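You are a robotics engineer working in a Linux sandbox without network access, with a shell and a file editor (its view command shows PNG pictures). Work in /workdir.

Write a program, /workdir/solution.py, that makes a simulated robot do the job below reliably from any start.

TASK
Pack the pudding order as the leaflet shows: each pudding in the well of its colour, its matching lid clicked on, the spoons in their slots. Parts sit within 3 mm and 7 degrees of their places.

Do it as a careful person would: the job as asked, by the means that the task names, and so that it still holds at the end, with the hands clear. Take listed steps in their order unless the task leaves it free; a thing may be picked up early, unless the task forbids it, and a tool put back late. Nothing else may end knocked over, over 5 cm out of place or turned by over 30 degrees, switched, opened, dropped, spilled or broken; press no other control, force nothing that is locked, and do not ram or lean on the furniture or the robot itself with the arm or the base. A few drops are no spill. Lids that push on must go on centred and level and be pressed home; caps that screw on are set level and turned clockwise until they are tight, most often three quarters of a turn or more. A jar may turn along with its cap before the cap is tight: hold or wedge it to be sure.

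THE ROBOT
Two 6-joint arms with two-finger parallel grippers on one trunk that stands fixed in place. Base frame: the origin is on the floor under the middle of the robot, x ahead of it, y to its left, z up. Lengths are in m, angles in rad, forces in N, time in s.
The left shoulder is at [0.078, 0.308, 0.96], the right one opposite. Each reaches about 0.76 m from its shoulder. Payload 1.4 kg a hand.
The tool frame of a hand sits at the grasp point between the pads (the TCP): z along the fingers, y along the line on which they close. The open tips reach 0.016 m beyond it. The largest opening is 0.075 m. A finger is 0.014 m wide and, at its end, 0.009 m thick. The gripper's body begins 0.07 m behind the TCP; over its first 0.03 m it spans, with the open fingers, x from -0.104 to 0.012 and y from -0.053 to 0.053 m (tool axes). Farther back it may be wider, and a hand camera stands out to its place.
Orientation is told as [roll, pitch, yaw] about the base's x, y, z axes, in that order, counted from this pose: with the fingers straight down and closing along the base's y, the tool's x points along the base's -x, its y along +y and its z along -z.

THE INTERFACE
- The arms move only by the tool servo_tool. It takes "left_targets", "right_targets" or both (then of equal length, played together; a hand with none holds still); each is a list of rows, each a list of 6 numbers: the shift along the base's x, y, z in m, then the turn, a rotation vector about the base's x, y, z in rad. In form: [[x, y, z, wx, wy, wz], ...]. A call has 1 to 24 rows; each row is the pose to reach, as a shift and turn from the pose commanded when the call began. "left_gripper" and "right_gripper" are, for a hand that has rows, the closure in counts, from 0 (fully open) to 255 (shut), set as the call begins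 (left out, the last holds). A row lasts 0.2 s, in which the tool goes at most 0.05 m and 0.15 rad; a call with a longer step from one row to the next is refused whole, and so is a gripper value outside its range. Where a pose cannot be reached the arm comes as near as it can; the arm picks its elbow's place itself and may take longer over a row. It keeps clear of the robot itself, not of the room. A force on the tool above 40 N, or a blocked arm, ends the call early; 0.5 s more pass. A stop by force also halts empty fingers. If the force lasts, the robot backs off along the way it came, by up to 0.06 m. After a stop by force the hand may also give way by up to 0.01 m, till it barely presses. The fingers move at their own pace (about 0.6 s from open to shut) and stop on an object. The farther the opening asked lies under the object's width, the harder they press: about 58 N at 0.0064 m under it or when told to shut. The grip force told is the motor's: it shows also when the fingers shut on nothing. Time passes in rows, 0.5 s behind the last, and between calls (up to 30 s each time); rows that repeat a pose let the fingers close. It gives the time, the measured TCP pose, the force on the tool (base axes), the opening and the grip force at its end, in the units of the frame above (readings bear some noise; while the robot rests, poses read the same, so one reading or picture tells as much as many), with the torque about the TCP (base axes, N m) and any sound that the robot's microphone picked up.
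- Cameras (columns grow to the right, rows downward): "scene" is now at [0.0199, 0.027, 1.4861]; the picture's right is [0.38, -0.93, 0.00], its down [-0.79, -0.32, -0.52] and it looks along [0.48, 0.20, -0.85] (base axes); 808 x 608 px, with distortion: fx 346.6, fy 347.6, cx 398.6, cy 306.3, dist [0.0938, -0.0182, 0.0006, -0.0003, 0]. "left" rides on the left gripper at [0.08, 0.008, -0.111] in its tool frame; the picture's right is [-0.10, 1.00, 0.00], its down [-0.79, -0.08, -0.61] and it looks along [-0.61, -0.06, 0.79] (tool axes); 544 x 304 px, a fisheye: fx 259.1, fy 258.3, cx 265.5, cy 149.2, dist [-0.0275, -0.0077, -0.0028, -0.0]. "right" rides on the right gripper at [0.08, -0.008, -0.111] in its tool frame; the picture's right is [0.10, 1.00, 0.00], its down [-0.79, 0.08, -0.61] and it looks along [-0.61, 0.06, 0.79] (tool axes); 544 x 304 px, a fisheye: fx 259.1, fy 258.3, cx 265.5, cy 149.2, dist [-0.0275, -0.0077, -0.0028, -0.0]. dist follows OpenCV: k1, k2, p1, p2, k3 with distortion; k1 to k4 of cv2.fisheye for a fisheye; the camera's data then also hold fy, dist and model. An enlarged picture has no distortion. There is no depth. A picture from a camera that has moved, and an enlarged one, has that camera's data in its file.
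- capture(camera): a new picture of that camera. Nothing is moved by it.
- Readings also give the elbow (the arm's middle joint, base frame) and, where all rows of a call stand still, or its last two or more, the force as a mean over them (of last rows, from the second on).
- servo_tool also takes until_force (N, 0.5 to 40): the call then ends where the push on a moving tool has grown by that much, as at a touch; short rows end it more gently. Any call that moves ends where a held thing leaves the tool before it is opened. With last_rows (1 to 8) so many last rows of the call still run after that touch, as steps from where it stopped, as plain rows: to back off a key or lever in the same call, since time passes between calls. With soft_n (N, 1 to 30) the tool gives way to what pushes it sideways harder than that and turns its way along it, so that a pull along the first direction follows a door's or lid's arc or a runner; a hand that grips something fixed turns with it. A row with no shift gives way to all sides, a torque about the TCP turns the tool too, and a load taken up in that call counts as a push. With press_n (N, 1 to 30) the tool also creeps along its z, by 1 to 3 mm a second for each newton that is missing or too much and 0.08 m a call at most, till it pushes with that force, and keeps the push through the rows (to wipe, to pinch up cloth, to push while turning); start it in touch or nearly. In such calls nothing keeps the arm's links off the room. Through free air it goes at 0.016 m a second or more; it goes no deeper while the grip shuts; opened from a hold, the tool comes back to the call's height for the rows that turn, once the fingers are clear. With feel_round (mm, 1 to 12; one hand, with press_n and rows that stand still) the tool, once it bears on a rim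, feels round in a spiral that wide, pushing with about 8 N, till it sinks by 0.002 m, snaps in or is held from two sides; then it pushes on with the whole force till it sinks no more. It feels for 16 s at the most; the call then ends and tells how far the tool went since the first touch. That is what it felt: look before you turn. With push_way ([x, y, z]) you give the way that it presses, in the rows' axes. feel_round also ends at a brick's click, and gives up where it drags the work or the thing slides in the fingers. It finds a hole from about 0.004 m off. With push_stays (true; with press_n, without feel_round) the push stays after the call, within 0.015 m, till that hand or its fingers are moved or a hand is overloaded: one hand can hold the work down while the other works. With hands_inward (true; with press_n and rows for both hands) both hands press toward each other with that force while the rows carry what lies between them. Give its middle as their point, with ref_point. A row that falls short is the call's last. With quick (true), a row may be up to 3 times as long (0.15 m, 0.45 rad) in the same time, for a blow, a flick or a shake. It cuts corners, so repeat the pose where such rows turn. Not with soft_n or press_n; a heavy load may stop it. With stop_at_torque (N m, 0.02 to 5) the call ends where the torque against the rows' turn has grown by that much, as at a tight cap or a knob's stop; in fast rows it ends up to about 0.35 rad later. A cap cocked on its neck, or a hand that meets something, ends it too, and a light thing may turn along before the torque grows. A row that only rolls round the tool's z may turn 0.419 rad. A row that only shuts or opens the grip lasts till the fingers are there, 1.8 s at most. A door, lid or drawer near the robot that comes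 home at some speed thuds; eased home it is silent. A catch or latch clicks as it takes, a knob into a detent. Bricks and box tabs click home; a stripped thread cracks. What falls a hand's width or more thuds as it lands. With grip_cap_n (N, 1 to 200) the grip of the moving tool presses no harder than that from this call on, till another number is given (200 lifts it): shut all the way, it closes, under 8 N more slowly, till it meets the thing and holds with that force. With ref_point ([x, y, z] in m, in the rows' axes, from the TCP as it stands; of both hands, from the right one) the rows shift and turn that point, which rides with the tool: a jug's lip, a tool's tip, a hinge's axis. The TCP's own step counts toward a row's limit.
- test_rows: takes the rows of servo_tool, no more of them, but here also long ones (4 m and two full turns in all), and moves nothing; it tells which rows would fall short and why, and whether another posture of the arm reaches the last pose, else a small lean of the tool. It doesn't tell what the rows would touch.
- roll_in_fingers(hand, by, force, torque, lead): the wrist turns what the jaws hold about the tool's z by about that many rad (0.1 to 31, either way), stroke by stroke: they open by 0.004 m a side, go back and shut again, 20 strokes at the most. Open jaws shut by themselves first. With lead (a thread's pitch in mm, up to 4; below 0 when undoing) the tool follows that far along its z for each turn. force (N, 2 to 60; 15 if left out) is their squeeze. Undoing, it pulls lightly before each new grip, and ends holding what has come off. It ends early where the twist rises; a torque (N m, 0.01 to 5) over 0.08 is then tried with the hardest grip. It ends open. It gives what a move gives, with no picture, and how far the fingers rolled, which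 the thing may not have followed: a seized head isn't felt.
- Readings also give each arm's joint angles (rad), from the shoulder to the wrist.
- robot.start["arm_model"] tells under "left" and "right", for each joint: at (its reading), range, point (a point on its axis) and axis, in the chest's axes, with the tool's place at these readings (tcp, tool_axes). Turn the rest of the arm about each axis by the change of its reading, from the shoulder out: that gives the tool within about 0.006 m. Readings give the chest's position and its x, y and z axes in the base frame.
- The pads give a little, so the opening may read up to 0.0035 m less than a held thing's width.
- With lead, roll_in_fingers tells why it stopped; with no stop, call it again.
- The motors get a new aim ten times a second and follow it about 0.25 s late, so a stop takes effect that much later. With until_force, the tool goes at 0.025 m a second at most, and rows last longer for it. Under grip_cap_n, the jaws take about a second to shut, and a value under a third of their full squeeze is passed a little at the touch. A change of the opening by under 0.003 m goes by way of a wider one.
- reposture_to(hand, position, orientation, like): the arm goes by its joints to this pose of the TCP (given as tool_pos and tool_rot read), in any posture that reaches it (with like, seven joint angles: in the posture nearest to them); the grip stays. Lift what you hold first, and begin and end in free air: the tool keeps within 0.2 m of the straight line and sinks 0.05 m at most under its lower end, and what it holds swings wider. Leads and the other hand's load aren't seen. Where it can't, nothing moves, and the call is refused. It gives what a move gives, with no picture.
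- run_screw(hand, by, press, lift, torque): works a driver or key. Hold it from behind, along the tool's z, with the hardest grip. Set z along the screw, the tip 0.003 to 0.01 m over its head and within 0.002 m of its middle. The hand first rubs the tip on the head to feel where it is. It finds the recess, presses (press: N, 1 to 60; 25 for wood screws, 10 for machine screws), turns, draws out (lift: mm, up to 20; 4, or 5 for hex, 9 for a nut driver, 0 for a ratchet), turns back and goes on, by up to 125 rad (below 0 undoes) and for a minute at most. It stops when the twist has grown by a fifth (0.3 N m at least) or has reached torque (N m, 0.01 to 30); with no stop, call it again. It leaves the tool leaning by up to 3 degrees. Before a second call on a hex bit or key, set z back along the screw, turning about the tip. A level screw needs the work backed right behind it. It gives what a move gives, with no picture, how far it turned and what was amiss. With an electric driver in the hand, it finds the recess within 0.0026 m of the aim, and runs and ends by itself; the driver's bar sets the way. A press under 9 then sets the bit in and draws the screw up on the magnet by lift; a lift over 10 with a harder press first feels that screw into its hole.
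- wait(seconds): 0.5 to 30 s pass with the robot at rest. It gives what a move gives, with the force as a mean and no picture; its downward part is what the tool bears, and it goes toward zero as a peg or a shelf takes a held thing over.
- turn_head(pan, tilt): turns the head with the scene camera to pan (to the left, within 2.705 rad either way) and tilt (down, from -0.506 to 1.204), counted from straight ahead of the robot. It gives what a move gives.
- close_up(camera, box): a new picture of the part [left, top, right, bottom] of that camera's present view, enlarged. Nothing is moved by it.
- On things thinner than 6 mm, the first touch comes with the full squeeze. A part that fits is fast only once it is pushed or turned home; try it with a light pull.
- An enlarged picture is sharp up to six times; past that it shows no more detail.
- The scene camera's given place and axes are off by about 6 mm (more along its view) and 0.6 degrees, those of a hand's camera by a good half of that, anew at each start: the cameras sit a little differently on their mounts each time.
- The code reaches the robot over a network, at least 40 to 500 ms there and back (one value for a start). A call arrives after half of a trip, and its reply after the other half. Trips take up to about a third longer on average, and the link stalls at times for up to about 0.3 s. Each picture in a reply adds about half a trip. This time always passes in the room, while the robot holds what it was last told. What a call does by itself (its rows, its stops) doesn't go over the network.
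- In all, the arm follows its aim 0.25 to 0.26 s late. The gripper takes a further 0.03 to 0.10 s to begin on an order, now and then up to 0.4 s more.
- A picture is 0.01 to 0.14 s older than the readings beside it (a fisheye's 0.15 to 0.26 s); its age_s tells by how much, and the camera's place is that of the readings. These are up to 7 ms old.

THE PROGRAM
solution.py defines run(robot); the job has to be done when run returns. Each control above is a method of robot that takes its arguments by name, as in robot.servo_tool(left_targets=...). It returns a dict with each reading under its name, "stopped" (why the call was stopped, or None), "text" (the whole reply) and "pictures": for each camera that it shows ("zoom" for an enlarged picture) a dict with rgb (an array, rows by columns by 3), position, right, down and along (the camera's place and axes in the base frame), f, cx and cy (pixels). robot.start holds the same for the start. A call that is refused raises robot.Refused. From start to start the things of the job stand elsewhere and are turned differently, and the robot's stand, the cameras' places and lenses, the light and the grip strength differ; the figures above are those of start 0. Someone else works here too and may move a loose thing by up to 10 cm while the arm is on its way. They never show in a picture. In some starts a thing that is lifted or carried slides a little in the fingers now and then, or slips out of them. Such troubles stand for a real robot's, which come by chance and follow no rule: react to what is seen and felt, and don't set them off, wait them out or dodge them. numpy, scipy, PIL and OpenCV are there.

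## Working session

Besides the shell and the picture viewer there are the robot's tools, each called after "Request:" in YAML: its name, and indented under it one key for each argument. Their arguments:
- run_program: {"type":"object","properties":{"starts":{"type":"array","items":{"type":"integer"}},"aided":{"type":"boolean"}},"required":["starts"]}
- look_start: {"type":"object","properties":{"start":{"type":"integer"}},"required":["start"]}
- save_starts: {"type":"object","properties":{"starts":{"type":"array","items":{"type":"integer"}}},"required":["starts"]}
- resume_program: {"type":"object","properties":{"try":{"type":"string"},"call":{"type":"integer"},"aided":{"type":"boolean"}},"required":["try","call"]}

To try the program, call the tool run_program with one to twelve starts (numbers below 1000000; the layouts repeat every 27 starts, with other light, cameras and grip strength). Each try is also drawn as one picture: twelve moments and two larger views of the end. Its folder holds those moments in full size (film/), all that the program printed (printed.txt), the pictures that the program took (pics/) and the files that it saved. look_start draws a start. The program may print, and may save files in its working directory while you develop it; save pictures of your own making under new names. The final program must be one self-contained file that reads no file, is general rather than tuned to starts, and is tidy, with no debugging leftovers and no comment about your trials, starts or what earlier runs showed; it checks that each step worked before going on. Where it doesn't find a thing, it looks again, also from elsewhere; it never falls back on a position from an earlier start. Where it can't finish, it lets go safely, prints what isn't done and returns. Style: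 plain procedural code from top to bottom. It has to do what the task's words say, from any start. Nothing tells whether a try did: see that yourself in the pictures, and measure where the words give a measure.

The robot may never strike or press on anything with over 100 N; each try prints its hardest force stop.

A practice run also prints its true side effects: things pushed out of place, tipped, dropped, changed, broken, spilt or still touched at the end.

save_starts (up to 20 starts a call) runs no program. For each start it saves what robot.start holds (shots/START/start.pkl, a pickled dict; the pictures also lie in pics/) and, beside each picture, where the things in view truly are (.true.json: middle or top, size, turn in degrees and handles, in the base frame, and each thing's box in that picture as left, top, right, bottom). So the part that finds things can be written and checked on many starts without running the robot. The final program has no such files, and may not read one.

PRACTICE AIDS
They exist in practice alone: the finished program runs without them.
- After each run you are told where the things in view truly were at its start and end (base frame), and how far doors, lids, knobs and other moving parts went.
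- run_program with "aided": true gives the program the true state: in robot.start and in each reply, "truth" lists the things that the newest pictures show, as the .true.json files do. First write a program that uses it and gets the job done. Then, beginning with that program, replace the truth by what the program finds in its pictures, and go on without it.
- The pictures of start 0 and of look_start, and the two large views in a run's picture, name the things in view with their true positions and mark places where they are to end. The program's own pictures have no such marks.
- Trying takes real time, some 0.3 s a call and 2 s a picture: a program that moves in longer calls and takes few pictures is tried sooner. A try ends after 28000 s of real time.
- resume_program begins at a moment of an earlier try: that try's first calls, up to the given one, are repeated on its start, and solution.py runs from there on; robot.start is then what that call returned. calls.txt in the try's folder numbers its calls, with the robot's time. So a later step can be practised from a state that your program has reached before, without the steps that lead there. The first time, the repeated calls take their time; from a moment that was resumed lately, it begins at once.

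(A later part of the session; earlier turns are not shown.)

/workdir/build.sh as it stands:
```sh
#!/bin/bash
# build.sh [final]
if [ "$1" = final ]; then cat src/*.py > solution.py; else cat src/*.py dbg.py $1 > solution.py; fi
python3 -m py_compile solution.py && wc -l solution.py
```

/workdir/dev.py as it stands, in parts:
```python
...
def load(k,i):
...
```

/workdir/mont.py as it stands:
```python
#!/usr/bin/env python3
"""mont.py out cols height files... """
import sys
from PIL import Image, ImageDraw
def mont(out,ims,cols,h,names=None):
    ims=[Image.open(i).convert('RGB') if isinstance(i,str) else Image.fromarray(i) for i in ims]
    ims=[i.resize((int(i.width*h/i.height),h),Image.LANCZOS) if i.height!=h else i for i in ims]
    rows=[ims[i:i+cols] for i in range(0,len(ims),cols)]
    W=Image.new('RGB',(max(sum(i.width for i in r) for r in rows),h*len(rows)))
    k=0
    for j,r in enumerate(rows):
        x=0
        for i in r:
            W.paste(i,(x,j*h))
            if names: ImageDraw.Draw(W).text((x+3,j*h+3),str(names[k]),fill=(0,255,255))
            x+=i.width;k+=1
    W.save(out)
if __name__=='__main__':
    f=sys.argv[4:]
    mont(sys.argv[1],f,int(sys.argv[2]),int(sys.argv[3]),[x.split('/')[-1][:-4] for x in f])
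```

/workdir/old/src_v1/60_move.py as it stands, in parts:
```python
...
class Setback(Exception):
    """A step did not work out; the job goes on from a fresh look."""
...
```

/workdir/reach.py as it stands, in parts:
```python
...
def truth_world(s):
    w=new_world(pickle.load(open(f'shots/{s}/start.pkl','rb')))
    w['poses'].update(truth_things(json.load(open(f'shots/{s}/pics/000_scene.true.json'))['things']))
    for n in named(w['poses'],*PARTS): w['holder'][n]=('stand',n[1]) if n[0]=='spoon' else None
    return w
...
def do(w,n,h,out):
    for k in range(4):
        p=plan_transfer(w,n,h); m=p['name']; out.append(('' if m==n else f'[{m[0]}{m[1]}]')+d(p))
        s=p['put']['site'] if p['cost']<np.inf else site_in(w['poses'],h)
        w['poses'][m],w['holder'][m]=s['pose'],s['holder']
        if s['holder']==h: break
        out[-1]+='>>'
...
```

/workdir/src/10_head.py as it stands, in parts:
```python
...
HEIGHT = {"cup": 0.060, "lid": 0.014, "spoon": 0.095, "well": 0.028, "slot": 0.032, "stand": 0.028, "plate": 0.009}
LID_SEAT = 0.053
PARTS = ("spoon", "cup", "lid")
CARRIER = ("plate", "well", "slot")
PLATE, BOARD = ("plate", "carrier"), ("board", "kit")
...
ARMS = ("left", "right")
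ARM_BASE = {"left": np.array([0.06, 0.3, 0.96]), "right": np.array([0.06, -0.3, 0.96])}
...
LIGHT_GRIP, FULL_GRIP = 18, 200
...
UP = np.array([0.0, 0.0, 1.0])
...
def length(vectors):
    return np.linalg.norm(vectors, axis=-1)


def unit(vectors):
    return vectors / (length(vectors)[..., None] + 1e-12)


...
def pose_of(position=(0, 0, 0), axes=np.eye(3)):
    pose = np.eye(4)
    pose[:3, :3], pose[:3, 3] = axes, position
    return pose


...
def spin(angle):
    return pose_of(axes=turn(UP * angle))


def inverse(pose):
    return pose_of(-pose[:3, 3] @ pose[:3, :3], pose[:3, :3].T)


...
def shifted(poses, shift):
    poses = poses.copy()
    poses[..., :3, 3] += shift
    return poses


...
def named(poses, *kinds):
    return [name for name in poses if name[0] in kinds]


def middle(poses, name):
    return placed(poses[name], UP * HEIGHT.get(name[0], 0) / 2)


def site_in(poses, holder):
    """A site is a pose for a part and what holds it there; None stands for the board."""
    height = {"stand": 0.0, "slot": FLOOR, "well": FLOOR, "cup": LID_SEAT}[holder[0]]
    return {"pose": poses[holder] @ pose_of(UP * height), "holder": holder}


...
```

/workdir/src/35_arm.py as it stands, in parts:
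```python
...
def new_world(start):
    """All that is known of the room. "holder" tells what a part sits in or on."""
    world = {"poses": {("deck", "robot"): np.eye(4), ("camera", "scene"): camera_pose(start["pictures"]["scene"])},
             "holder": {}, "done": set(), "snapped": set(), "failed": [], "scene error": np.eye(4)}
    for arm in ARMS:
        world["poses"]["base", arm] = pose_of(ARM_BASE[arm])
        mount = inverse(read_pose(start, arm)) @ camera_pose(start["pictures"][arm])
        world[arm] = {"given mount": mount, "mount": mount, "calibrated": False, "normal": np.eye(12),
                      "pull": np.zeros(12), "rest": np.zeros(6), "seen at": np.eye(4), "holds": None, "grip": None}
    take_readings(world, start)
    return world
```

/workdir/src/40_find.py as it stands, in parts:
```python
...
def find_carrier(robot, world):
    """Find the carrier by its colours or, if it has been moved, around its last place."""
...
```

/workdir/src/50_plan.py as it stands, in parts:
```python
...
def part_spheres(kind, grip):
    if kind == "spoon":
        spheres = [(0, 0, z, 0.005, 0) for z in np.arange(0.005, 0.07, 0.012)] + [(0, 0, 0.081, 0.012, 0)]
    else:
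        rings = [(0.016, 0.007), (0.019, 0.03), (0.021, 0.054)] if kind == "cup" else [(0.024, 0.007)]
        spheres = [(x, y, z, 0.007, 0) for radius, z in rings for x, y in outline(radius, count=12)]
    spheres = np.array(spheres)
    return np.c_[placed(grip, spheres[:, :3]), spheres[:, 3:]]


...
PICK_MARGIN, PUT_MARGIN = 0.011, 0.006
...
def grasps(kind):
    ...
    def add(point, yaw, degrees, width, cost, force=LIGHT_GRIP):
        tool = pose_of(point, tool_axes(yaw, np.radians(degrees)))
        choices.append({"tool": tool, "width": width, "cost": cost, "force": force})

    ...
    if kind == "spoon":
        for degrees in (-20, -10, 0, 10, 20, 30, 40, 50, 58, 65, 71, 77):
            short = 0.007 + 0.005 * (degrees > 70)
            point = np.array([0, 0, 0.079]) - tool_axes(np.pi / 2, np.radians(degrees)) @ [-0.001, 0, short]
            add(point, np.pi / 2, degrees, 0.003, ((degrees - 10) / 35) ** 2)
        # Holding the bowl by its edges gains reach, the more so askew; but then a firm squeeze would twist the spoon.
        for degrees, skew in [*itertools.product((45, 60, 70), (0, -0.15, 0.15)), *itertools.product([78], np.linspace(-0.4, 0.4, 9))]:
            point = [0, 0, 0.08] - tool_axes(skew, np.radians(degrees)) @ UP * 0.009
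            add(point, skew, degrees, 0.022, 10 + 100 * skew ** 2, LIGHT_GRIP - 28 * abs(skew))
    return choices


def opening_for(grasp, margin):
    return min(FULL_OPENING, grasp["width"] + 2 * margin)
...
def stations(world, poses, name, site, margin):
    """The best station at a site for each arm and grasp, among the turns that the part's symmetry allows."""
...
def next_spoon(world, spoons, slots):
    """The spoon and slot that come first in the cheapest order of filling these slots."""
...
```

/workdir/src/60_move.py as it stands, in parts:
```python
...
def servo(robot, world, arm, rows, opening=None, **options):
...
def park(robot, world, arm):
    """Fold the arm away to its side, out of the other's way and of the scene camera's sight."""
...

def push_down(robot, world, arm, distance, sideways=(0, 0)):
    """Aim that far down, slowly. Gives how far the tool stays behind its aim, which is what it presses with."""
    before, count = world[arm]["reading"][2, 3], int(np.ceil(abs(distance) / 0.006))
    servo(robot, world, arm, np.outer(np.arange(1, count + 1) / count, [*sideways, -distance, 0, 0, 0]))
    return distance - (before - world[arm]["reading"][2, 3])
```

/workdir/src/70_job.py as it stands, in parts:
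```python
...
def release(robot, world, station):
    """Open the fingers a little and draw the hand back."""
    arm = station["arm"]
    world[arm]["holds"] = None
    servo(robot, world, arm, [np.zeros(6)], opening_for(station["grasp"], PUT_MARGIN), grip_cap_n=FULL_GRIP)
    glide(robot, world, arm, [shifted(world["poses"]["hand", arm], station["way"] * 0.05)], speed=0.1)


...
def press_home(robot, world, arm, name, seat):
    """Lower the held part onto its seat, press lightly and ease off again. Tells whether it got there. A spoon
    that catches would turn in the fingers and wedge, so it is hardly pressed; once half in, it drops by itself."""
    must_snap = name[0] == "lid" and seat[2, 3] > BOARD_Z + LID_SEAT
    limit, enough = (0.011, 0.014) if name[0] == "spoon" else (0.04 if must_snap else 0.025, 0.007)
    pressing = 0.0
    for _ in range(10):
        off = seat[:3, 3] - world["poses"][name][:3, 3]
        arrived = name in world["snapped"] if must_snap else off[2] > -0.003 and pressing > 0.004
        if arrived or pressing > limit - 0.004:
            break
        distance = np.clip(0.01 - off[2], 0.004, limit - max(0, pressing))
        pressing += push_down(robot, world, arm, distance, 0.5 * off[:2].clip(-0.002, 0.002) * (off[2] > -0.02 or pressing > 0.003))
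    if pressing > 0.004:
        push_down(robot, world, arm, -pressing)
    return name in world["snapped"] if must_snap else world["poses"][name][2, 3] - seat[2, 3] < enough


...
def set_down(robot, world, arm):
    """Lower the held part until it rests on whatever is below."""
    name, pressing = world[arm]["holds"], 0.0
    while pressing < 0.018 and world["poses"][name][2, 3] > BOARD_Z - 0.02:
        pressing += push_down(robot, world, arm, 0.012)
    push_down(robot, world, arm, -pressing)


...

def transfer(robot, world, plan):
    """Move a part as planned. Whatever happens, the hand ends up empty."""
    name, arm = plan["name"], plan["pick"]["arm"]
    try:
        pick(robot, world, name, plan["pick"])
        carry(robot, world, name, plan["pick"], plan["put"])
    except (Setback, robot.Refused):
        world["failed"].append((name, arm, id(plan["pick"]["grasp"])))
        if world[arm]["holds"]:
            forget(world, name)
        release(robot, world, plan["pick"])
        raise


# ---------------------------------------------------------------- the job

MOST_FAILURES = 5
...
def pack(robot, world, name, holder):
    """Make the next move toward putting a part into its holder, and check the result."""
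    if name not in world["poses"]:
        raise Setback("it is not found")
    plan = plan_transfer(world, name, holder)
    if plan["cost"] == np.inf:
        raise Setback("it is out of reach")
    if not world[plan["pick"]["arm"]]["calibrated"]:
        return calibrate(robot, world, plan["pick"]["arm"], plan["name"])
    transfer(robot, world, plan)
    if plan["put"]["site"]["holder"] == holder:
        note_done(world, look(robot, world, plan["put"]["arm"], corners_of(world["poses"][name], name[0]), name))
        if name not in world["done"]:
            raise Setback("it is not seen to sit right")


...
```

```bash
cd /workdir && ./build.sh && cat dbg.py && cat reach.py && cat lg.sh && cat exp.py && ls runs | tail -20 && df -h . | tail -1
```

```text
1658 solution.py


# ================= DEV ONLY =================
import pickle, time, traceback, copy
LOG=open('say.txt','w'); FITS=[]; ST={'t':0,'pic':0,'world':None,'calls':0,'real':time.time()}
def say(*a): print(f"[{ST['calls']} {ST['t']:.0f}]",*a,file=LOG,flush=True)
def mm(v): return np.round(np.asarray(v)*1000,1).tolist()
def dg(v): return np.round(np.degrees(v),1).tolist()
def nm(n): return f"{n[0]}:{n[1]}" if n else None
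class Spy:
    def __init__(s,r): s.r=r; s.start=r.start; s.Refused=r.Refused
    def __getattr__(s,k):
        def call(**kw):
            ST['calls']+=1
            rep=getattr(s.r,k)(**kw)
            ST['t']=rep.get('time',ST['t'])
            if k=='close_up': ST['pic']+=1
            if 'truth' in rep and k=='close_up': ST['truth']=rep['truth']
            if k=='wait': say('  wait',mm(rep['left_gripper_width']),mm(rep['right_gripper_width']),rep.get('heard'))
            if k=='servo_tool':
                a='left' if 'left_targets' in kw else 'right'; rows=np.array(kw[a+'_targets']); h=ST['world'][a]
                got=twist_between(h['reading'],read_pose(rep,a))
                ex={x:y for x,y in rep.items() if x not in s.start and 'mean' not in x and 'allow' not in x and x not in('truth',)}
                say('  servo',a[0],len(rows),'cmd',mm(rows[-1,:3]),dg(rows[-1,3:]),'miss',mm(got[:3]-rows[-1,:3]),dg(got[3:]-rows[-1,3:]),'F',rep[a+'_wrist_force'],'w',mm(rep[a+'_gripper_width']),rep[a+'_finger_force'],{x:y for x,y in kw.items() if 'targets' not in x} or '',rep['stopped'] or '',ex or '')
            return rep
        return call
def wrap(name):
    def deco(f):
        old=globals()[name]; globals()[name]=lambda *a,**k: f(old,*a,**k)
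    return deco
@wrap('new_world')
def _(old,*a): ST['world']=old(*a); return ST['world']
@wrap('close_up')
def _(old,*a): v=old(*a); v['id']=ST['pic']; return v
@wrap('fit')
def _(old,poses,views,names,movers,sweeps=()):
    sv=lambda v:{k:x for k,x in v.items() if k!='image'}
    rec=dict(holder=dict(ST['world']['holder']),call=ST['calls'],poses=dict(poses),views=[sv(v) for v in views],names=list(names),movers=copy.deepcopy(movers),sweeps=[(v['id'],list(g),s) for v,g,s in sweeps])
    out=old(poses,views,names,movers,sweeps); rec.update(out=out[0],support=out[1],truth=ST.get('truth'),reading={a:ST['world'][a]['reading'] for a in ARMS}); FITS.append(rec); ST['fit']=rec; ST['movers']=movers
    return out
def sup(rec,least=15): return ' '.join(f"{c[0]}/{n[0][:2]}{str(n[1])[:3]}={v[1]/v[0]:.2f}" for (c,n),v in rec['support'].items() if v[0]>least and (n[0] in PARTS or n[0]=='finger'))
@wrap('look')
def _(old,robot,world,arm,points,target=None,**k):
    held=world[arm]['holds']; g=world[arm]['grip']; out=old(robot,world,arm,points,target,**k); r=ST['fit']; H=('hand',arm)
    d=twist_between(r['poses'][H],r['out'][H]); b=twist_between(world[arm]['reading'],world['poses'][H]); s=''
    if target in r['poses']: e=twist_between(r['poses'][target],r['out'][target]); s+=f" target {mm(e[:3])} {dg(e[3:])}"
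    if held: e=twist_between(g,inverse(r['out'][H])@r['out'][held]); s+=f" inhand {mm(e[:3])} {dg(e[3:])}"
    fx=named(r['names'],*CARRIER,'stand')
    say('LOOK',f'fit{len(FITS)-1}',arm[0],nm(target),'ok' if out else 'FAIL','hand',mm(d[:3]),dg(d[3:]),'bias',mm(b[:3]),dg(b[3:]),s,'fix',[round(float(backing(r['support'],v['camera'][1],fx)),2) for v in r['views']],sup(r))
    return out
@wrap('calibrate_mount')
def _(old,robot,world,arm): old(robot,world,arm); say('MOUNT',f'fit{len(FITS)-1}',arm,mm(world[arm]['mount'][:3,3]-world[arm]['given mount'][:3,3]),sup(ST['fit']))
@wrap('survey')
def _(old,robot,world):
    n=len(FITS); before=dict(world['poses']); out=old(robot,world); P=world['poses']; k=[i for i in range(n,len(FITS)) if len(FITS[i]['views'])==2][-1]; r=FITS[k]
    say('SURVEY',f'fit{k}','fits',len(FITS)-n,'carrier',round(backing(r['support'],'scene',named(P,'well','slot')),2),mm(twist_between(r['poses'][PLATE],P[PLATE])[:2]),sup(r),'unconfirmed',[nm(x) for x in ORDER if x not in out],'new',{nm(x):(mm(P[x][:2,3]),nm(world['holder'][x])) for x in out if x in P and x[0]!='stand' and (x not in before or length(P[x][:3,3]-before[x][:3,3])>0.005)})
    pickle.dump(FITS,open('fits.pkl','wb')); return out
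@wrap('seek')
def _(old,world,views,name):
    n=len(FITS); old(world,views,name); sh=sorted([(round(float(backing(r['support'],views[0]['camera'][1],[name])),2),n+i) for i,r in enumerate(FITS[n:])],reverse=True)
    say('  seek',nm(name),views[0]['camera'][1],len(sh),sh[:4],name in world['poses'])
@wrap('forget')
def _(old,world,name): say('FORGET',nm(name)); old(world,name)
@wrap('search_by_hand')
def _(old,robot,world,wanted): say('HANDSEARCH',wanted); old(robot,world,wanted)
def st(s): return (s['arm'][0],round(np.degrees(np.arccos(-s['grasp']['tool'][2,2]))),s['grasp']['width'],'spin',dg(heading(s['site']['pose']@s['turn']@s['grasp']['tool'])),'cost',round(s['cost'],1),nm(s['site']['holder']))
@wrap('pick')
def _(old,robot,world,name,s): say('PICK',nm(name),*st(s),mm(world['poses'][name][:3,3]),'real',round(time.time()-ST['real'])); return old(robot,world,name,s)
@wrap('put')
def _(old,robot,world,name,s): say('PUT',nm(name),*st(s)); return old(robot,world,name,s)
@wrap('home_in')
def _(old,*a,**k): c=ST['calls']; o=old(*a,**k); say(' homed',mm(o),'in',ST['calls']-c); return o
@wrap('pack')
def _(old,robot,world,name,holder):
    try: old(robot,world,name,holder)
    finally:
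        P=world['poses']; h=world['holder'].get(name); pickle.dump(FITS,open('fits.pkl','wb'))
        if h and h[0]!='hand': say(' SEAT',nm(name),nm(h),mm(middle(P,name)-middle({name:site_in(P,h)['pose']},name)),dg(lean(P[name])),name in world['done'])
_init=Setback.__init__
def _say(s,*a): say('RAISE',*a); Exception.__init__(s,*a)
Setback.__init__=_say
def guarded(old,robot):
    try: old(Spy(robot))
    except Exception: say(traceback.format_exc()); print(traceback.format_exc()[-200:])
    finally:
        say('END real',round(time.time()-ST['real']),'cpu',round(time.process_time())); pickle.dump(FITS,open('fits.pkl','wb')); pickle.dump(ST['world'],open('world.pkl','wb'))
wrap('run')(guarded)
from dev import *
FL=dict(green='matcha',yellow='mango',pink='berry',brown='cocoa')
def truth_things(T):
    sp=[t for t in T if 'spoon' in t['name']]; R=turn(UP*np.radians(sp[0]['yaw']+90)); c=np.mean([t['centre'] for t in sp],0)-R@[0.13,0,0]; c[2]=BOARD_Z
    P={**carrier_poses(pose_of(c,R)),**board_poses(pose_of(c,R))}
    for i in range(4): P['spoon',i]=P['stand',i]
    for t in T:
        n=t['name'].split()
        if n[-1]=='pudding': P['cup',n[0]]=pose_of([*t['centre'][:2],BOARD_Z])
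        if n[-1]=='lid': P['lid',FL[n[0]]]=pose_of([*t['centre'][:2],BOARD_Z])
    return P
def truth_world(s):
    w=new_world(pickle.load(open(f'shots/{s}/start.pkl','rb')))
    w['poses'].update(truth_things(json.load(open(f'shots/{s}/pics/000_scene.true.json'))['things']))
    for n in named(w['poses'],*PARTS): w['holder'][n]=('stand',n[1]) if n[0]=='spoon' else None
    return w
def spr(p):
    v=[arm_posture(q['arm'],(q['site']['pose']@q['turn']@q['grasp']['tool'])[None])['spare'][0]*1000 for q in (p['pick'],p['put'])]
    return f'({v[0]:.0f},{v[1]:.0f})' if min(v)<25 else ''
def d(p):
    if p['cost']==np.inf: return 'NONE'
    g=p['pick']['grasp']; R=g['tool']; t=round(np.degrees(np.arccos(-R[2,2])))
    return f"{p['pick']['arm'][0]}{t}{'E%d'%round(np.degrees(heading(R))) if g['width']==0.022 else ''}{'s%d'%round(-R[0,3]*1000) if p['name'][0]=='cup' and R[0,3] else ''}:{p['cost']:.0f}{spr(p)}"
def do(w,n,h,out):
    for k in range(4):
        p=plan_transfer(w,n,h); m=p['name']; out.append(('' if m==n else f'[{m[0]}{m[1]}]')+d(p))
        s=p['put']['site'] if p['cost']<np.inf else site_in(w['poses'],h)
        w['poses'][m],w['holder'][m]=s['pose'],s['holder']
        if s['holder']==h: break
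        out[-1]+='>>'
if __name__=='__main__':
  for s in eval(sys.argv[1]):
    w=truth_world(s); out=[]; t=time.time(); sp=[('spoon',i) for i in range(4)]; sl=[('slot',i) for i in range(4)]
    while sp:
        a,b=next_spoon(w,sp,sl); out.append(f'{a[1]}>{b[1]}'); do(w,a,b,out); sp.remove(a); sl.remove(b)
    t1=time.time()-t
    for k,h in(('cup','well'),('lid','cup')):
        out.append('|')
        for f in WELLS:
            if (k,f) in w['poses'] and (h,f) in w['poses']: do(w,(k,f),(h,f),out)
    print(s,' '.join(out),round(t1),round(time.time()-t),flush=True)
#!/bin/bash
# lg.sh run from to [width]
sed -n "$2,$3p" runs/$1*/say.txt | sed "s/, /,/g; s/np.float64//g; s/{'stops so far': [0-9]*}//; s/{'[a-z]* hand out of reach.*/OOR/; s/stopped in row.*/STOP/; s/'grip_cap_n'/cap/; s/'[a-z]*_gripper'/g/" | cut -c1-${4:-230}

SH={'matcha':0.024,'mango':0.026,'cocoa':0.028,'berry':0.030}; CUR=[]
@wrap('grasps')
def _(old,kind): return CUR if kind=='cup' else old(kind)
@wrap('take_stock')
def _(old,robot,world,failures): return [n for n in old(robot,world,failures) if n[0]=='cup' and failures[n]<2]
@wrap('pack')
def _(old,robot,world,name,holder):
    s=SH[name[1]]; CUR[:]=[{'tool':pose_of([-s,0,0.054+0.016*np.cos(np.radians(d))],tool_axes(0,np.radians(d))),'width':2*np.sqrt(0.0265**2-(s-0.016)**2),'cost':(70-d)/20,'force':18} for d in (50,60,69)]
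    say('SHORT',s); return old(robot,world,name,holder)
023_start47
023_start81
023_start82
023_start83
023_start87
023_start90
023_start93
023_start95
023_start99
024_start122
024_start41
024_start68
024_start95
025_start95
026_start87
026_start99
027_start2
027_start29
028_start81
028_start90
/dev/vda        252G  2.6G   79G   4% /
```

```bash
cd /workdir && ls shots shots/14 && python3 -c "
import json,glob
for f in glob.glob('shots/14/*scene*.true.json')+glob.glob('shots/14/pics/*scene*.true.json'):
    d=json.load(open(f))
    print(f)
    for t in (d if isinstance(d,list) else d.get('things',d)):
        print(t)
"; cat dev.py | head -80
```

```text
shots:
0
1
10
11
12
13
14
15
16
17
18
19
2
20
21
22
23
24
25
26
27
28
29
3
30
31
32
33
34
35
36
37
38
39
4
5
6
7
8
9

shots/14:
pics
start.pkl
shots/14/pics/000_scene.true.json
{'name': 'matcha pudding', 'centre': [0.478, 0.123, 0.778], 'size': [0.054, 0.054, 0.06], 'yaw': -78.0, 'tilt': 0, 'foot_top_z': [0.748, 0.808], 'box': [276, 343, 296, 368]}
{'name': 'mango pudding', 'centre': [0.71, -0.103, 0.778], 'size': [0.054, 0.054, 0.06], 'yaw': -108.0, 'tilt': 0, 'foot_top_z': [0.748, 0.808], 'box': [340, 255, 358, 280]}
{'name': 'berry pudding', 'centre': [0.783, 0.062, 0.778], 'size': [0.054, 0.054, 0.06], 'yaw': -107.0, 'tilt': 0, 'foot_top_z': [0.748, 0.808], 'box': [284, 251, 302, 276]}
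{'name': 'cocoa pudding', 'centre': [0.617, 0.205, 0.778], 'size': [0.054, 0.054, 0.06], 'yaw': 133.0, 'tilt': 0, 'foot_top_z': [0.748, 0.808]}
{'name': 'birch spoon', 'centre': [0.714, -0.007, 0.795], 'size': [0.022, 0.003, 0.095], 'yaw': -135.0, 'tilt': 0, 'foot_top_z': [0.748, 0.843], 'box': [312, 260, 320, 277]}
{'name': 'birch spoon', 'centre': [0.672, -0.049, 0.795], 'size': [0.022, 0.003, 0.095], 'yaw': -135.0, 'tilt': 0, 'foot_top_z': [0.748, 0.843], 'box': [329, 267, 337, 283]}
{'name': 'birch spoon', 'centre': [0.417, -0.304, 0.795], 'size': [0.022, 0.003, 0.095], 'yaw': -135.0, 'tilt': 0, 'foot_top_z': [0.748, 0.843], 'box': [448, 312, 456, 329]}
{'name': 'birch spoon', 'centre': [0.375, -0.346, 0.795], 'size': [0.022, 0.003, 0.095], 'yaw': -135.0, 'tilt': 0, 'foot_top_z': [0.748, 0.843], 'box': [469, 321, 479, 338]}
{'name': 'green pudding lid', 'centre': [0.286, -0.355, 0.755], 'size': [0.06, 0.06, 0.014], 'yaw': 176.0, 'tilt': 0, 'foot_top_z': [0.748, 0.762], 'box': [476, 357, 501, 381]}
{'name': 'yellow pudding lid', 'centre': [0.53, 0.031, 0.755], 'size': [0.06, 0.06, 0.014], 'yaw': -127.0, 'tilt': 0, 'foot_top_z': [0.748, 0.762], 'box': [307, 322, 331, 343]}
{'name': 'pink pudding lid', 'centre': [0.543, -0.278, 0.755], 'size': [0.06, 0.06, 0.014], 'yaw': -39.0, 'tilt': 0, 'foot_top_z': [0.748, 0.762]}
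{'name': 'brown pudding lid', 'centre': [0.202, -0.23, 0.755], 'size': [0.06, 0.06, 0.014], 'yaw': -135.0, 'tilt': 0, 'foot_top_z': [0.748, 0.762], 'box': [444, 403, 472, 428]}
{'name': 'pulp carrier', 'centre': [0.453, -0.085, 0.764], 'size': [0.18, 0.205, 0.032], 'yaw': -135.0, 'tilt': 0, 'foot_top_z': [0.748, 0.78], 'box': [319, 307, 413, 392]}
{'name': 'pudding board', 'centre': [0.491, -0.124, 0.758], 'size': [0.76, 0.42, 0.036], 'yaw': -135.0, 'tilt': 0, 'foot_top_z': [0.74, 0.776], 'box': [212, 240, 524, 443]}
"""offline helpers"""
import glob, pickle, json, sys, time
import numpy as np, cv2
from mont import mont
exec(compile(''.join(open(f).read() for f in sorted(glob.glob('src/*.py'))),'all','exec'))
def as_view(p,cam):
    return {"camera":("camera",cam),"given":camera_pose(p),"f":p["f"],"centre":np.array([p["cx"],p["cy"]]),"image":cv2.GaussianBlur(p["rgb"].astype(np.float32)+8,(0,0),0.8),"rgb":p["rgb"]}
def undist(p,cam,f,size,aim=(0,0)):
    c=np.array(size)/2-f*np.array(aim); x,y=np.meshgrid((np.arange(size[0])-c[0])/f,(np.arange(size[1])-c[1])/f); r=np.hypot(x,y)+1e-9
    b=np.arctan(r) if p['model']=='fisheye' else r; b=b*(1+p['dist'][0]*b*b+p['dist'][1]*b**4)
    im=cv2.remap(p['rgb'],(p['cx']+p['f']*x/r*b).astype('f4'),(p['cy']+p['fy']*y/r*b).astype('f4'),cv2.INTER_CUBIC)
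    return as_view({**p,'rgb':im,'f':f,'cx':c[0],'cy':c[1]},cam)
def overlay(poses,view,names,k=2):
    im=cv2.resize(view['rgb'] if 'rgb' in view else np.clip(view['image']-8,0,255).astype('u1'),None,fx=k,fy=k,interpolation=cv2.INTER_CUBIC)
    for n in names:
        for m in nearby_edges(poses,view,n,0.001):
            good=((np.abs(m['offsets'])<1.2)&(m['merits']>0)).any(1)
            for u,g in zip(m['pixels'],good): cv2.circle(im,tuple(np.round((u+.5)*k-.5).astype(int).tolist()),2 if k>=2 else 1,(0,255,255) if g else (255,0,0),-1)
    return im
def read_pose(r,a): return pose_of(r[a+'_tool_pos'],Rotation.from_euler('xyz',r[a+'_tool_rot']).as_matrix()@POINTING_DOWN)
import os
def rundir(k):
    k=str(k)
    if k.startswith('runs'): return k
    q=k.split('.'); return sorted(glob.glob(f'runs/{int(q[0]):03d}_'+(f'start{q[1]}' if len(q)>1 else '*')))[0]
_c={}
def fits(k):
    if k not in _c: _c[k]=pickle.load(open(rundir(k)+'/fits.pkl','rb'))
    return _c[k]
def load(k,i):
    r=dict(fits(k)[i]); Z=sorted(glob.glob(rundir(k)+'/pics/*_zoom.png'),key=lambda f:int(os.path.basename(f).split('_')[0])); V=[]
    for v in r['views']:
        rgb=cv2.imread(Z[v['id']-1])[...,::-1].copy(); V.append({**v,'rgb':rgb,'image':cv2.GaussianBlur(rgb.astype(np.float32)+8,(0,0),0.8)})
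    r['views']=V
    def nrm(p):
        u,_,vt=np.linalg.svd(p[:3,:3]); return pose_of(p[:3,3],u@vt if np.abs(p[:3,:3]@p[:3,:3].T-np.eye(3)).max()<0.3 else spin(heading(p))[:3,:3])
    r['poses']={k:nrm(p) for k,p in r['poses'].items()}; r['out']={k:nrm(p) for k,p in r['out'].items()}
    r['movers']=[{**m,'frame':nrm(m['frame'])} for m in r['movers']]
    return r
import copy
def refit(r):
    by={v['id']:v for v in r['views']}
    return fit(r['poses'],r['views'],r['names'],copy.deepcopy(r['movers']),[(by[i],g,s) for i,g,s in r['sweeps']])
def crop(im,P,v,c,rad,k=2):
    u=project(P,v,np.array([c]))[0]*k; s=int(k*v['f']*rad/seen_from(P[v['camera']],np.array(c))[2])
    return cv2.getRectSubPix(im,(2*s,2*s),(float(u[0]),float(u[1])))
```

```bash
cd /workdir && export OMP_NUM_THREADS=1 OPENBLAS_NUM_THREADS=1 && cat > tmp/l12.py <<'E'
import sys; sys.path.insert(0,'.')
from reach import *
for s in (12,14,1,3,6,7,9,18,19,20):
    w=truth_world(s); print(s, np.round(w['poses']['stand',0][:2,3],3), np.round(w['poses']['stand',3][:2,3],3), {n[0][0]+n[1][:3]:np.round(min(length((w['poses'][n][:3,3]-ARM_BASE[a])[:2]) for a in ARMS),3) for n in named(w['poses'],'cup','lid')})
for shift,rot in ((0,0),(0.01,0),(0.02,0),(0.03,0),(0.04,0),(0,5),(0,10),(0.02,5)):
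    w=truth_world(12); P=w['poses']; 
    dvec=unit((ARM_BASE['left']-P['stand',0][:3,3])*(1,1,0))*shift
    c=P[BOARD]@pose_of([0.055,0,0]); T=pose_of(dvec)@c@spin(np.radians(rot))@inverse(c)
    for n in named(P,'board','stand',*CARRIER,*PARTS): P[n]=T@P[n]
    out=[]; sp=[('spoon',i) for i in range(4)]; sl=[('slot',i) for i in range(4)]
    while sp:
        a,b=next_spoon(w,sp,sl); out.append(f'{a[1]}>{b[1]}'); do(w,a,b,out); sp.remove(a); sl.remove(b)
    print(shift,rot,' '.join(out),flush=True)
E
python3 tmp/l12.py
```

```text
12 [0.785 0.134] [ 0.445 -0.205] {'cmat': np.float64(0.493), 'cman': np.float64(0.652), 'cber': np.float64(0.704), 'ccoc': np.float64(0.556), 'lmat': np.float64(0.452), 'lman': np.float64(0.327), 'lber': np.float64(0.442), 'lcoc': np.float64(0.3)}
14 [ 0.714 -0.007] [ 0.375 -0.346] {'cmat': np.float64(0.454), 'cman': np.float64(0.679), 'cber': np.float64(0.761), 'ccoc': np.float64(0.565), 'lmat': np.float64(0.233), 'lman': np.float64(0.542), 'lber': np.float64(0.484), 'lcoc': np.float64(0.158)}
1 [0.679 0.028] [ 0.339 -0.311] {'cmat': np.float64(0.486), 'cman': np.float64(0.605), 'cber': np.float64(0.504), 'ccoc': np.float64(0.646), 'lmat': np.float64(0.192), 'lman': np.float64(0.264), 'lber': np.float64(0.426), 'lcoc': np.float64(0.289)}
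3 [0.714 0.064] [ 0.375 -0.276] {'cmat': np.float64(0.491), 'cman': np.float64(0.738), 'cber': np.float64(0.527), 'ccoc': np.float64(0.599), 'lmat': np.float64(0.301), 'lman': np.float64(0.481), 'lber': np.float64(0.318), 'lcoc': np.float64(0.238)}
6 [ 0.714 -0.007] [ 0.375 -0.346] {'cmat': np.float64(0.526), 'cman': np.float64(0.585), 'cber': np.float64(0.672), 'ccoc': np.float64(0.479), 'lmat': np.float64(0.385), 'lman': np.float64(0.463), 'lber': np.float64(0.308), 'lcoc': np.float64(0.158)}
7 [ 0.679 -0.042] [ 0.339 -0.382] {'cmat': np.float64(0.707), 'cman': np.float64(0.649), 'cber': np.float64(0.544), 'ccoc': np.float64(0.43), 'lmat': np.float64(0.365), 'lman': np.float64(0.464), 'lber': np.float64(0.582), 'lcoc': np.float64(0.227)}
9 [ 0.643 -0.007] [ 0.304 -0.346] {'cmat': np.float64(0.545), 'cman': np.float64(0.595), 'cber': np.float64(0.421), 'ccoc': np.float64(0.646), 'lmat': np.float64(0.187), 'lman': np.float64(0.426), 'lber': np.float64(0.212), 'lcoc': np.float64(0.325)}
18 [0.714 0.064] [ 0.375 -0.276] {'cmat': np.float64(0.46), 'cman': np.float64(0.633), 'cber': np.float64(0.703), 'lmat': np.float64(0.344), 'lman': np.float64(0.29), 'lber': np.float64(0.503), 'lcoc': np.float64(0.239)}
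19 [0.714 0.064] [ 0.375 -0.276] {'cmat': np.float64(0.598), 'cman': np.float64(0.68), 'cber': np.float64(0.523), 'ccoc': np.float64(0.486), 'lmat': np.float64(0.332), 'lman': np.float64(0.323), 'lber': np.float64(0.408), 'lcoc': np.float64(0.271)}
20 [0.679 0.028] [ 0.339 -0.311] {'cmat': np.float64(0.47), 'cman': np.float64(0.753), 'cber': np.float64(0.643), 'ccoc': np.float64(0.507), 'lmat': np.float64(0.224), 'lman': np.float64(0.397), 'lber': np.float64(0.522), 'lcoc': np.float64(0.322)}
0 0 0>3 l78E17:25(19,172) 1>0 l70E0:13(18,117) 2>1 r40:1 3>2 r30:1(194,25)
0.01 0 0>0 l70E9:18(5,136) 1>3 l70E0:12 2>1 r40:1 3>2 r30:1
0.02 0 0>0 l70E9:15(15,145) 1>3 l60E0:11(14,150) 2>1 r40:1 3>2 r30:1
0.03 0 0>3 l70E0:14(11,186) 1>0 l60E0:10(24,121) 2>1 r40:1 3>2 r30:1
0.04 0 0>3 l70E0:13(21,195) 1>0 l60E0:10 2>1 r40:1 3>2 r30:1
0 5 0>2 l70E9:15(15,151) 1>0 l60E0:12(11,100) 2>1 r40:3(165,23) 3>3 r30:0
0 10 1>0 l60E0:10 0>1 l70E0:15(24,143) 2>2 r40:1 3>3 r30:1
0.02 5 0>3 l70E0:12(22,173) 1>0 l60E0:10 2>1 r40:1 3>2 r30:1
```

```bash
cd /workdir && cp -r src old/src_028 && python3 - <<'E'
import re
def sub(f,a,b,n=1):
    s=open(f).read(); assert s.count(a)>=1,(f,a); assert n!=1 or s.count(a)==1,(f,a,s.count(a)); open(f,'w').write(s.replace(a,b))
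sub('src/50_plan.py','''            add(point, skew, degrees, 0.022, 10 + 100 * skew ** 2, LIGHT_GRIP - 28 * abs(skew))
''','''            add(point, skew, degrees, 0.022, 10 + 100 * skew ** 2, LIGHT_GRIP - 28 * abs(skew))
    if kind == "stand":
        for degrees, (yaw, width) in itertools.product((0, 20, 35, 45, 55), ((0, 0.0216), (np.pi / 2, 0.015))):
            add([0, 0, 0.022], yaw, degrees, width, (degrees / 45) ** 2, FULL_GRIP)
''')
sub('src/50_plan.py','''        if kind == "spoon":
            spins = [0, np.pi]''','''        if kind in ("spoon", "stand"):
            spins = [0, np.pi]''')
open('src/50_plan.py','a').write('''

def plan_drawing(world, name):
    """How to draw the loose board toward the arm that is nearest to a part: by an empty stand next to that part."""
    poses, best = world["poses"], {"cost": np.inf}
    way = unit(min(((ARM_BASE[arm] - poses[name][:3, 3]) * (1, 1, 0) for arm in ARMS), key=length))
    for stand in named(poses, "stand"):
        if stand not in world["holder"].values() and length(middle(poses, stand) - middle(poses, name)) < 0.25:
            for pick in stations(world, poses, stand, {"pose": poses[stand], "holder": None}, PICK_MARGIN):
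                if pick["cost"] < np.inf and pick["cost"] + pick["grasp"]["cost"] < best["cost"]:
                    best = {"cost": pick["cost"] + pick["grasp"]["cost"], "name": stand, "pick": pick, "way": way}
    return best
''')
sub('src/60_move.py','''def push_down(robot, world, arm, distance, sideways=(0, 0)):
    """Aim that far down, slowly. Gives how far the tool stays behind its aim, which is what it presses with."""
    before, count = world[arm]["reading"][2, 3], int(np.ceil(abs(distance) / 0.006))
    servo(robot, world, arm, np.outer(np.arange(1, count + 1) / count, [*sideways, -distance, 0, 0, 0]))
    return distance - (before - world[arm]["reading"][2, 3])
''','''def push(robot, world, arm, way, distance, aside=0):
    """Aim that far along a way, slowly. Gives how far the tool stays behind its aim, which is what it presses with."""
    before, count = world[arm]["reading"][:3, 3], max(1, int(np.ceil(abs(distance) / 0.006)))
    servo(robot, world, arm, np.outer(np.arange(1, count + 1) / count, [*(distance * way + aside), 0, 0, 0]))
    return distance - (world[arm]["reading"][:3, 3] - before) @ way
''')
sub('src/70_job.py','''        pressing += push_down(robot, world, arm, distance, 0.5 * off[:2].clip(-0.002, 0.002) * (off[2] > -0.02 or pressing > 0.003))
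    if pressing > 0.004:
        push_down(robot, world, arm, -pressing)
''','''        aside = 0.5 * off.clip(-0.002, 0.002) * (1, 1, 0) * (off[2] > -0.02 or pressing > 0.003)
        pressing += push(robot, world, arm, -UP, distance, aside)
    if pressing > 0.004:
        push(robot, world, arm, UP, pressing)
''')
sub('src/70_job.py','''        pressing += push_down(robot, world, arm, 0.012)
    push_down(robot, world, arm, -pressing)
''','''        pressing += push(robot, world, arm, -UP, 0.012)
    push(robot, world, arm, UP, pressing)
''')
sub('src/70_job.py','''# ---------------------------------------------------------------- the job
''','''def draw_board(robot, world, plan):
    """Pull the board a little by a stand, let go, and find where it has got to with all that is on it."""
    stand, arm, poses, pulling = plan["name"], plan["pick"]["arm"], world["poses"], 0.0
    before = dict(poses)
    try:
        pick(robot, world, stand, plan["pick"])
        world["board drawn"] = True
        while length(middle(poses, stand) - middle(before, stand)) < BOARD_PULL and pulling < 0.07:
            pulling += push(robot, world, arm, plan["way"], 0.008)
        push(robot, world, arm, -plan["way"], pulling)
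    finally:
        if world["holder"].pop(stand, None):
            slide = (middle(poses, stand) - middle(before, stand)) * (1, 1, 0)
            before.update({name: shifted(before[name], slide) for name in named(before, "board", "stand", *CARRIER, *PARTS)})
            poses.update({name: before[name] for name in named(before, "board", "stand", *CARRIER, *PARTS)})
        release(robot, world, plan["pick"])
    park(robot, world, arm)
    find_carrier(robot, world)
    poses.update({name: poses[PLATE] @ inverse(before[PLATE]) @ before[name] for name in named(before, "board", "stand", *PARTS)})


# ---------------------------------------------------------------- the job
''')
sub('src/70_job.py','''    if plan["cost"] == np.inf:
        raise Setback("it is out of reach")
''','''    if plan["cost"] == np.inf and not world["board drawn"]:
        plan = plan_drawing(world, name)
    if plan["cost"] == np.inf:
        raise Setback("it is out of reach")
''')
sub('src/70_job.py','''    transfer(robot, world, plan)
    if plan''','''    if plan["name"][0] == "stand":
        return draw_board(robot, world, plan)
    transfer(robot, world, plan)
    if plan''')
sub('src/10_head.py','''LID_SEAT = 0.053
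''','''LID_SEAT = 0.053
BOARD_PULL = 0.026
''')
sub('src/35_arm.py','''"failed": [], "scene error": np.eye(4)}''','''"failed": [], "scene error": np.eye(4), "board drawn": False}''')
E
cat > tmp/t.py <<'E'
import sys; sys.path.insert(0,'.')
from reach import *
for s,n in ((14,('cup','berry')),(20,('cup','mango')),(3,('cup','mango')),(12,('cup','berry')),(7,('cup','matcha'))):
    w=truth_world(s); P=w['poses']
    for i in range(4): P['spoon',i]=site_in(P,('slot',i))['pose']; w['holder']['spoon',i]=('slot',i)
    p=plan_drawing(w,n)
    print(s,p['cost'],p.get('name'),p.get('way'), p['cost']<np.inf and (p['pick']['arm'],p['pick']['grasp']['width'],np.degrees(np.arccos(-p['pick']['grasp']['tool'][2,2])), p['pick']['way']))
E
export OMP_NUM_THREADS=1 OPENBLAS_NUM_THREADS=1; python3 tmp/t.py; ./build.sh
```

```text
14 12.125619196937116 ('stand', 1) [-0.94985906  0.31267836  0.        ] ('right', 0.015, np.float64(45.00000000000001), array([-0.5       , -0.5       ,  0.70710678]))
20 2.1705300387027897 ('stand', 1) [-0.92875134  0.37070332  0.        ] ('left', 0.0216, np.float64(45.00000000000001), array([-0.27059805,  0.27059805,  0.92387953]))
3 4.843670137219305 ('stand', 1) [-0.97046058  0.24125975  0.        ] ('left', 0.0216, np.float64(55.00000000000001), array([0., 0., 1.]))
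12 inf None None False
7 1.0790192317198681 ('stand', 1) [-0.94797348 -0.3183493   0.        ] ('right', 0.015, np.float64(45.00000000000001), array([0., 0., 1.]))
1700 solution.py
```

Request:
run_program:
  starts: [95,41]

```text
start 95: the program ran to its end; ended at 765 s after 370 calls; force stops 0; side effects: none; picture: runs/029_start95/film.png
truly, at the start (base frame, m): matcha pudding middle [0.478, 0.123, 0.778], turned -78.0 degrees; mango pudding middle [0.71, -0.103, 0.778], turned -108.0 degrees; berry pudding middle [0.783, 0.062, 0.778], turned -107.0 degrees; cocoa pudding middle [0.617, 0.205, 0.778], turned 133.0 degrees; birch spoon middle [0.714, -0.007, 0.795], turned -135.0 degrees; birch spoon middle [0.672, -0.049, 0.795], turned -135.0 degrees; birch spoon middle [0.417, -0.304, 0.795], turned -135.0 degrees; birch spoon middle [0.375, -0.346, 0.795], turned -135.0 degrees; green pudding lid middle [0.286, -0.355, 0.755], turned 176.0 degrees; yellow pudding lid middle [0.53, 0.031, 0.755], turned -127.0 degrees; pink pudding lid middle [0.543, -0.278, 0.755], turned -39.0 degrees; brown pudding lid middle [0.202, -0.23, 0.755], turned -135.0 degrees; pulp carrier middle [0.453, -0.085, 0.764], turned -135.0 degrees; pudding board middle [0.491, -0.124, 0.758], turned -135.0 degrees
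truly, at the end (base frame, m): matcha pudding middle [0.483, -0.069, 0.782], turned -96.0 degrees; mango pudding middle [0.418, -0.134, 0.782], turned -117.0 degrees; berry pudding middle [0.421, -0.006, 0.782], turned -129.0 degrees; cocoa pudding middle [0.356, -0.071, 0.782], turned 94.0 degrees; birch spoon middle [0.45, -0.188, 0.799], turned -134.0 degrees; birch spoon middle [0.478, -0.157, 0.799], turned -135.0 degrees; birch spoon middle [0.507, -0.13, 0.799], turned -135.0 degrees; birch spoon middle [0.535, -0.101, 0.799], turned -135.0 degrees; green pudding lid middle [0.483, -0.069, 0.812], turned -20.0 degrees; yellow pudding lid middle [0.418, -0.134, 0.812], turned 176.0 degrees; pink pudding lid middle [0.421, -0.006, 0.812], turned 29.0 degrees; brown pudding lid middle [0.181, -0.229, 0.755], turned -135.0 degrees
lid cocoa - it is out of reach
lid cocoa - it is out of reach
lid cocoa - it is out of reach
lid cocoa - it is out of reach
lid cocoa - it is out of reach
Not packed: lid cocoa

start 41: the program ran to its end; ended at 833 s after 366 calls; force stops 0; side effects: none; picture: runs/029_start41/film.png
truly, at the start (base frame, m): matcha pudding middle [0.478, 0.123, 0.778], turned -78.0 degrees; mango pudding middle [0.71, -0.103, 0.778], turned -108.0 degrees; berry pudding middle [0.783, 0.062, 0.778], turned -107.0 degrees; cocoa pudding middle [0.617, 0.204, 0.778], turned 133.0 degrees; birch spoon middle [0.714, -0.007, 0.795], turned -135.0 degrees; birch spoon middle [0.672, -0.049, 0.795], turned -135.0 degrees; birch spoon middle [0.417, -0.304, 0.795], turned -135.0 degrees; birch spoon middle [0.375, -0.346, 0.795], turned -135.0 degrees; green pudding lid middle [0.286, -0.355, 0.755], turned 176.0 degrees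; yellow pudding lid middle [0.53, 0.03, 0.755], turned -127.0 degrees; pink pudding lid middle [0.543, -0.279, 0.755], turned -39.0 degrees; brown pudding lid middle [0.202, -0.23, 0.755], turned -135.0 degrees; pulp carrier middle [0.453, -0.085, 0.764], turned -135.0 degrees; pudding board middle [0.491, -0.124, 0.758], turned -135.0 degrees
truly, at the end (base frame, m): matcha pudding middle [0.482, -0.068, 0.782], turned -96.0 degrees; mango pudding middle [0.417, -0.132, 0.782], turned -132.0 degrees; berry pudding middle [0.419, -0.005, 0.782], turned -129.0 degrees; cocoa pudding middle [0.355, -0.071, 0.782], turned 94.0 degrees; birch spoon middle [0.448, -0.186, 0.799], turned -135.0 degrees; birch spoon middle [0.477, -0.157, 0.799], turned -135.0 degrees; birch spoon middle [0.505, -0.129, 0.799], turned -135.0 degrees; birch spoon middle [0.535, -0.102, 0.799], turned -136.0 degrees; green pudding lid middle [0.482, -0.068, 0.812], turned -34.0 degrees; yellow pudding lid middle [0.417, -0.132, 0.812], turned 161.0 degrees; pink pudding lid middle [0.419, -0.005, 0.812], turned 14.0 degrees; brown pudding lid middle [0.18, -0.228, 0.755], turned -135.0 degrees
cup berry - it is a farther stretch than it seemed
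lid cocoa - it is out of reach
lid cocoa - it is out of reach
lid cocoa - it is out of reach
lid cocoa - it is out of reach
lid cocoa - it is out of reach
Not packed: lid cocoa
```

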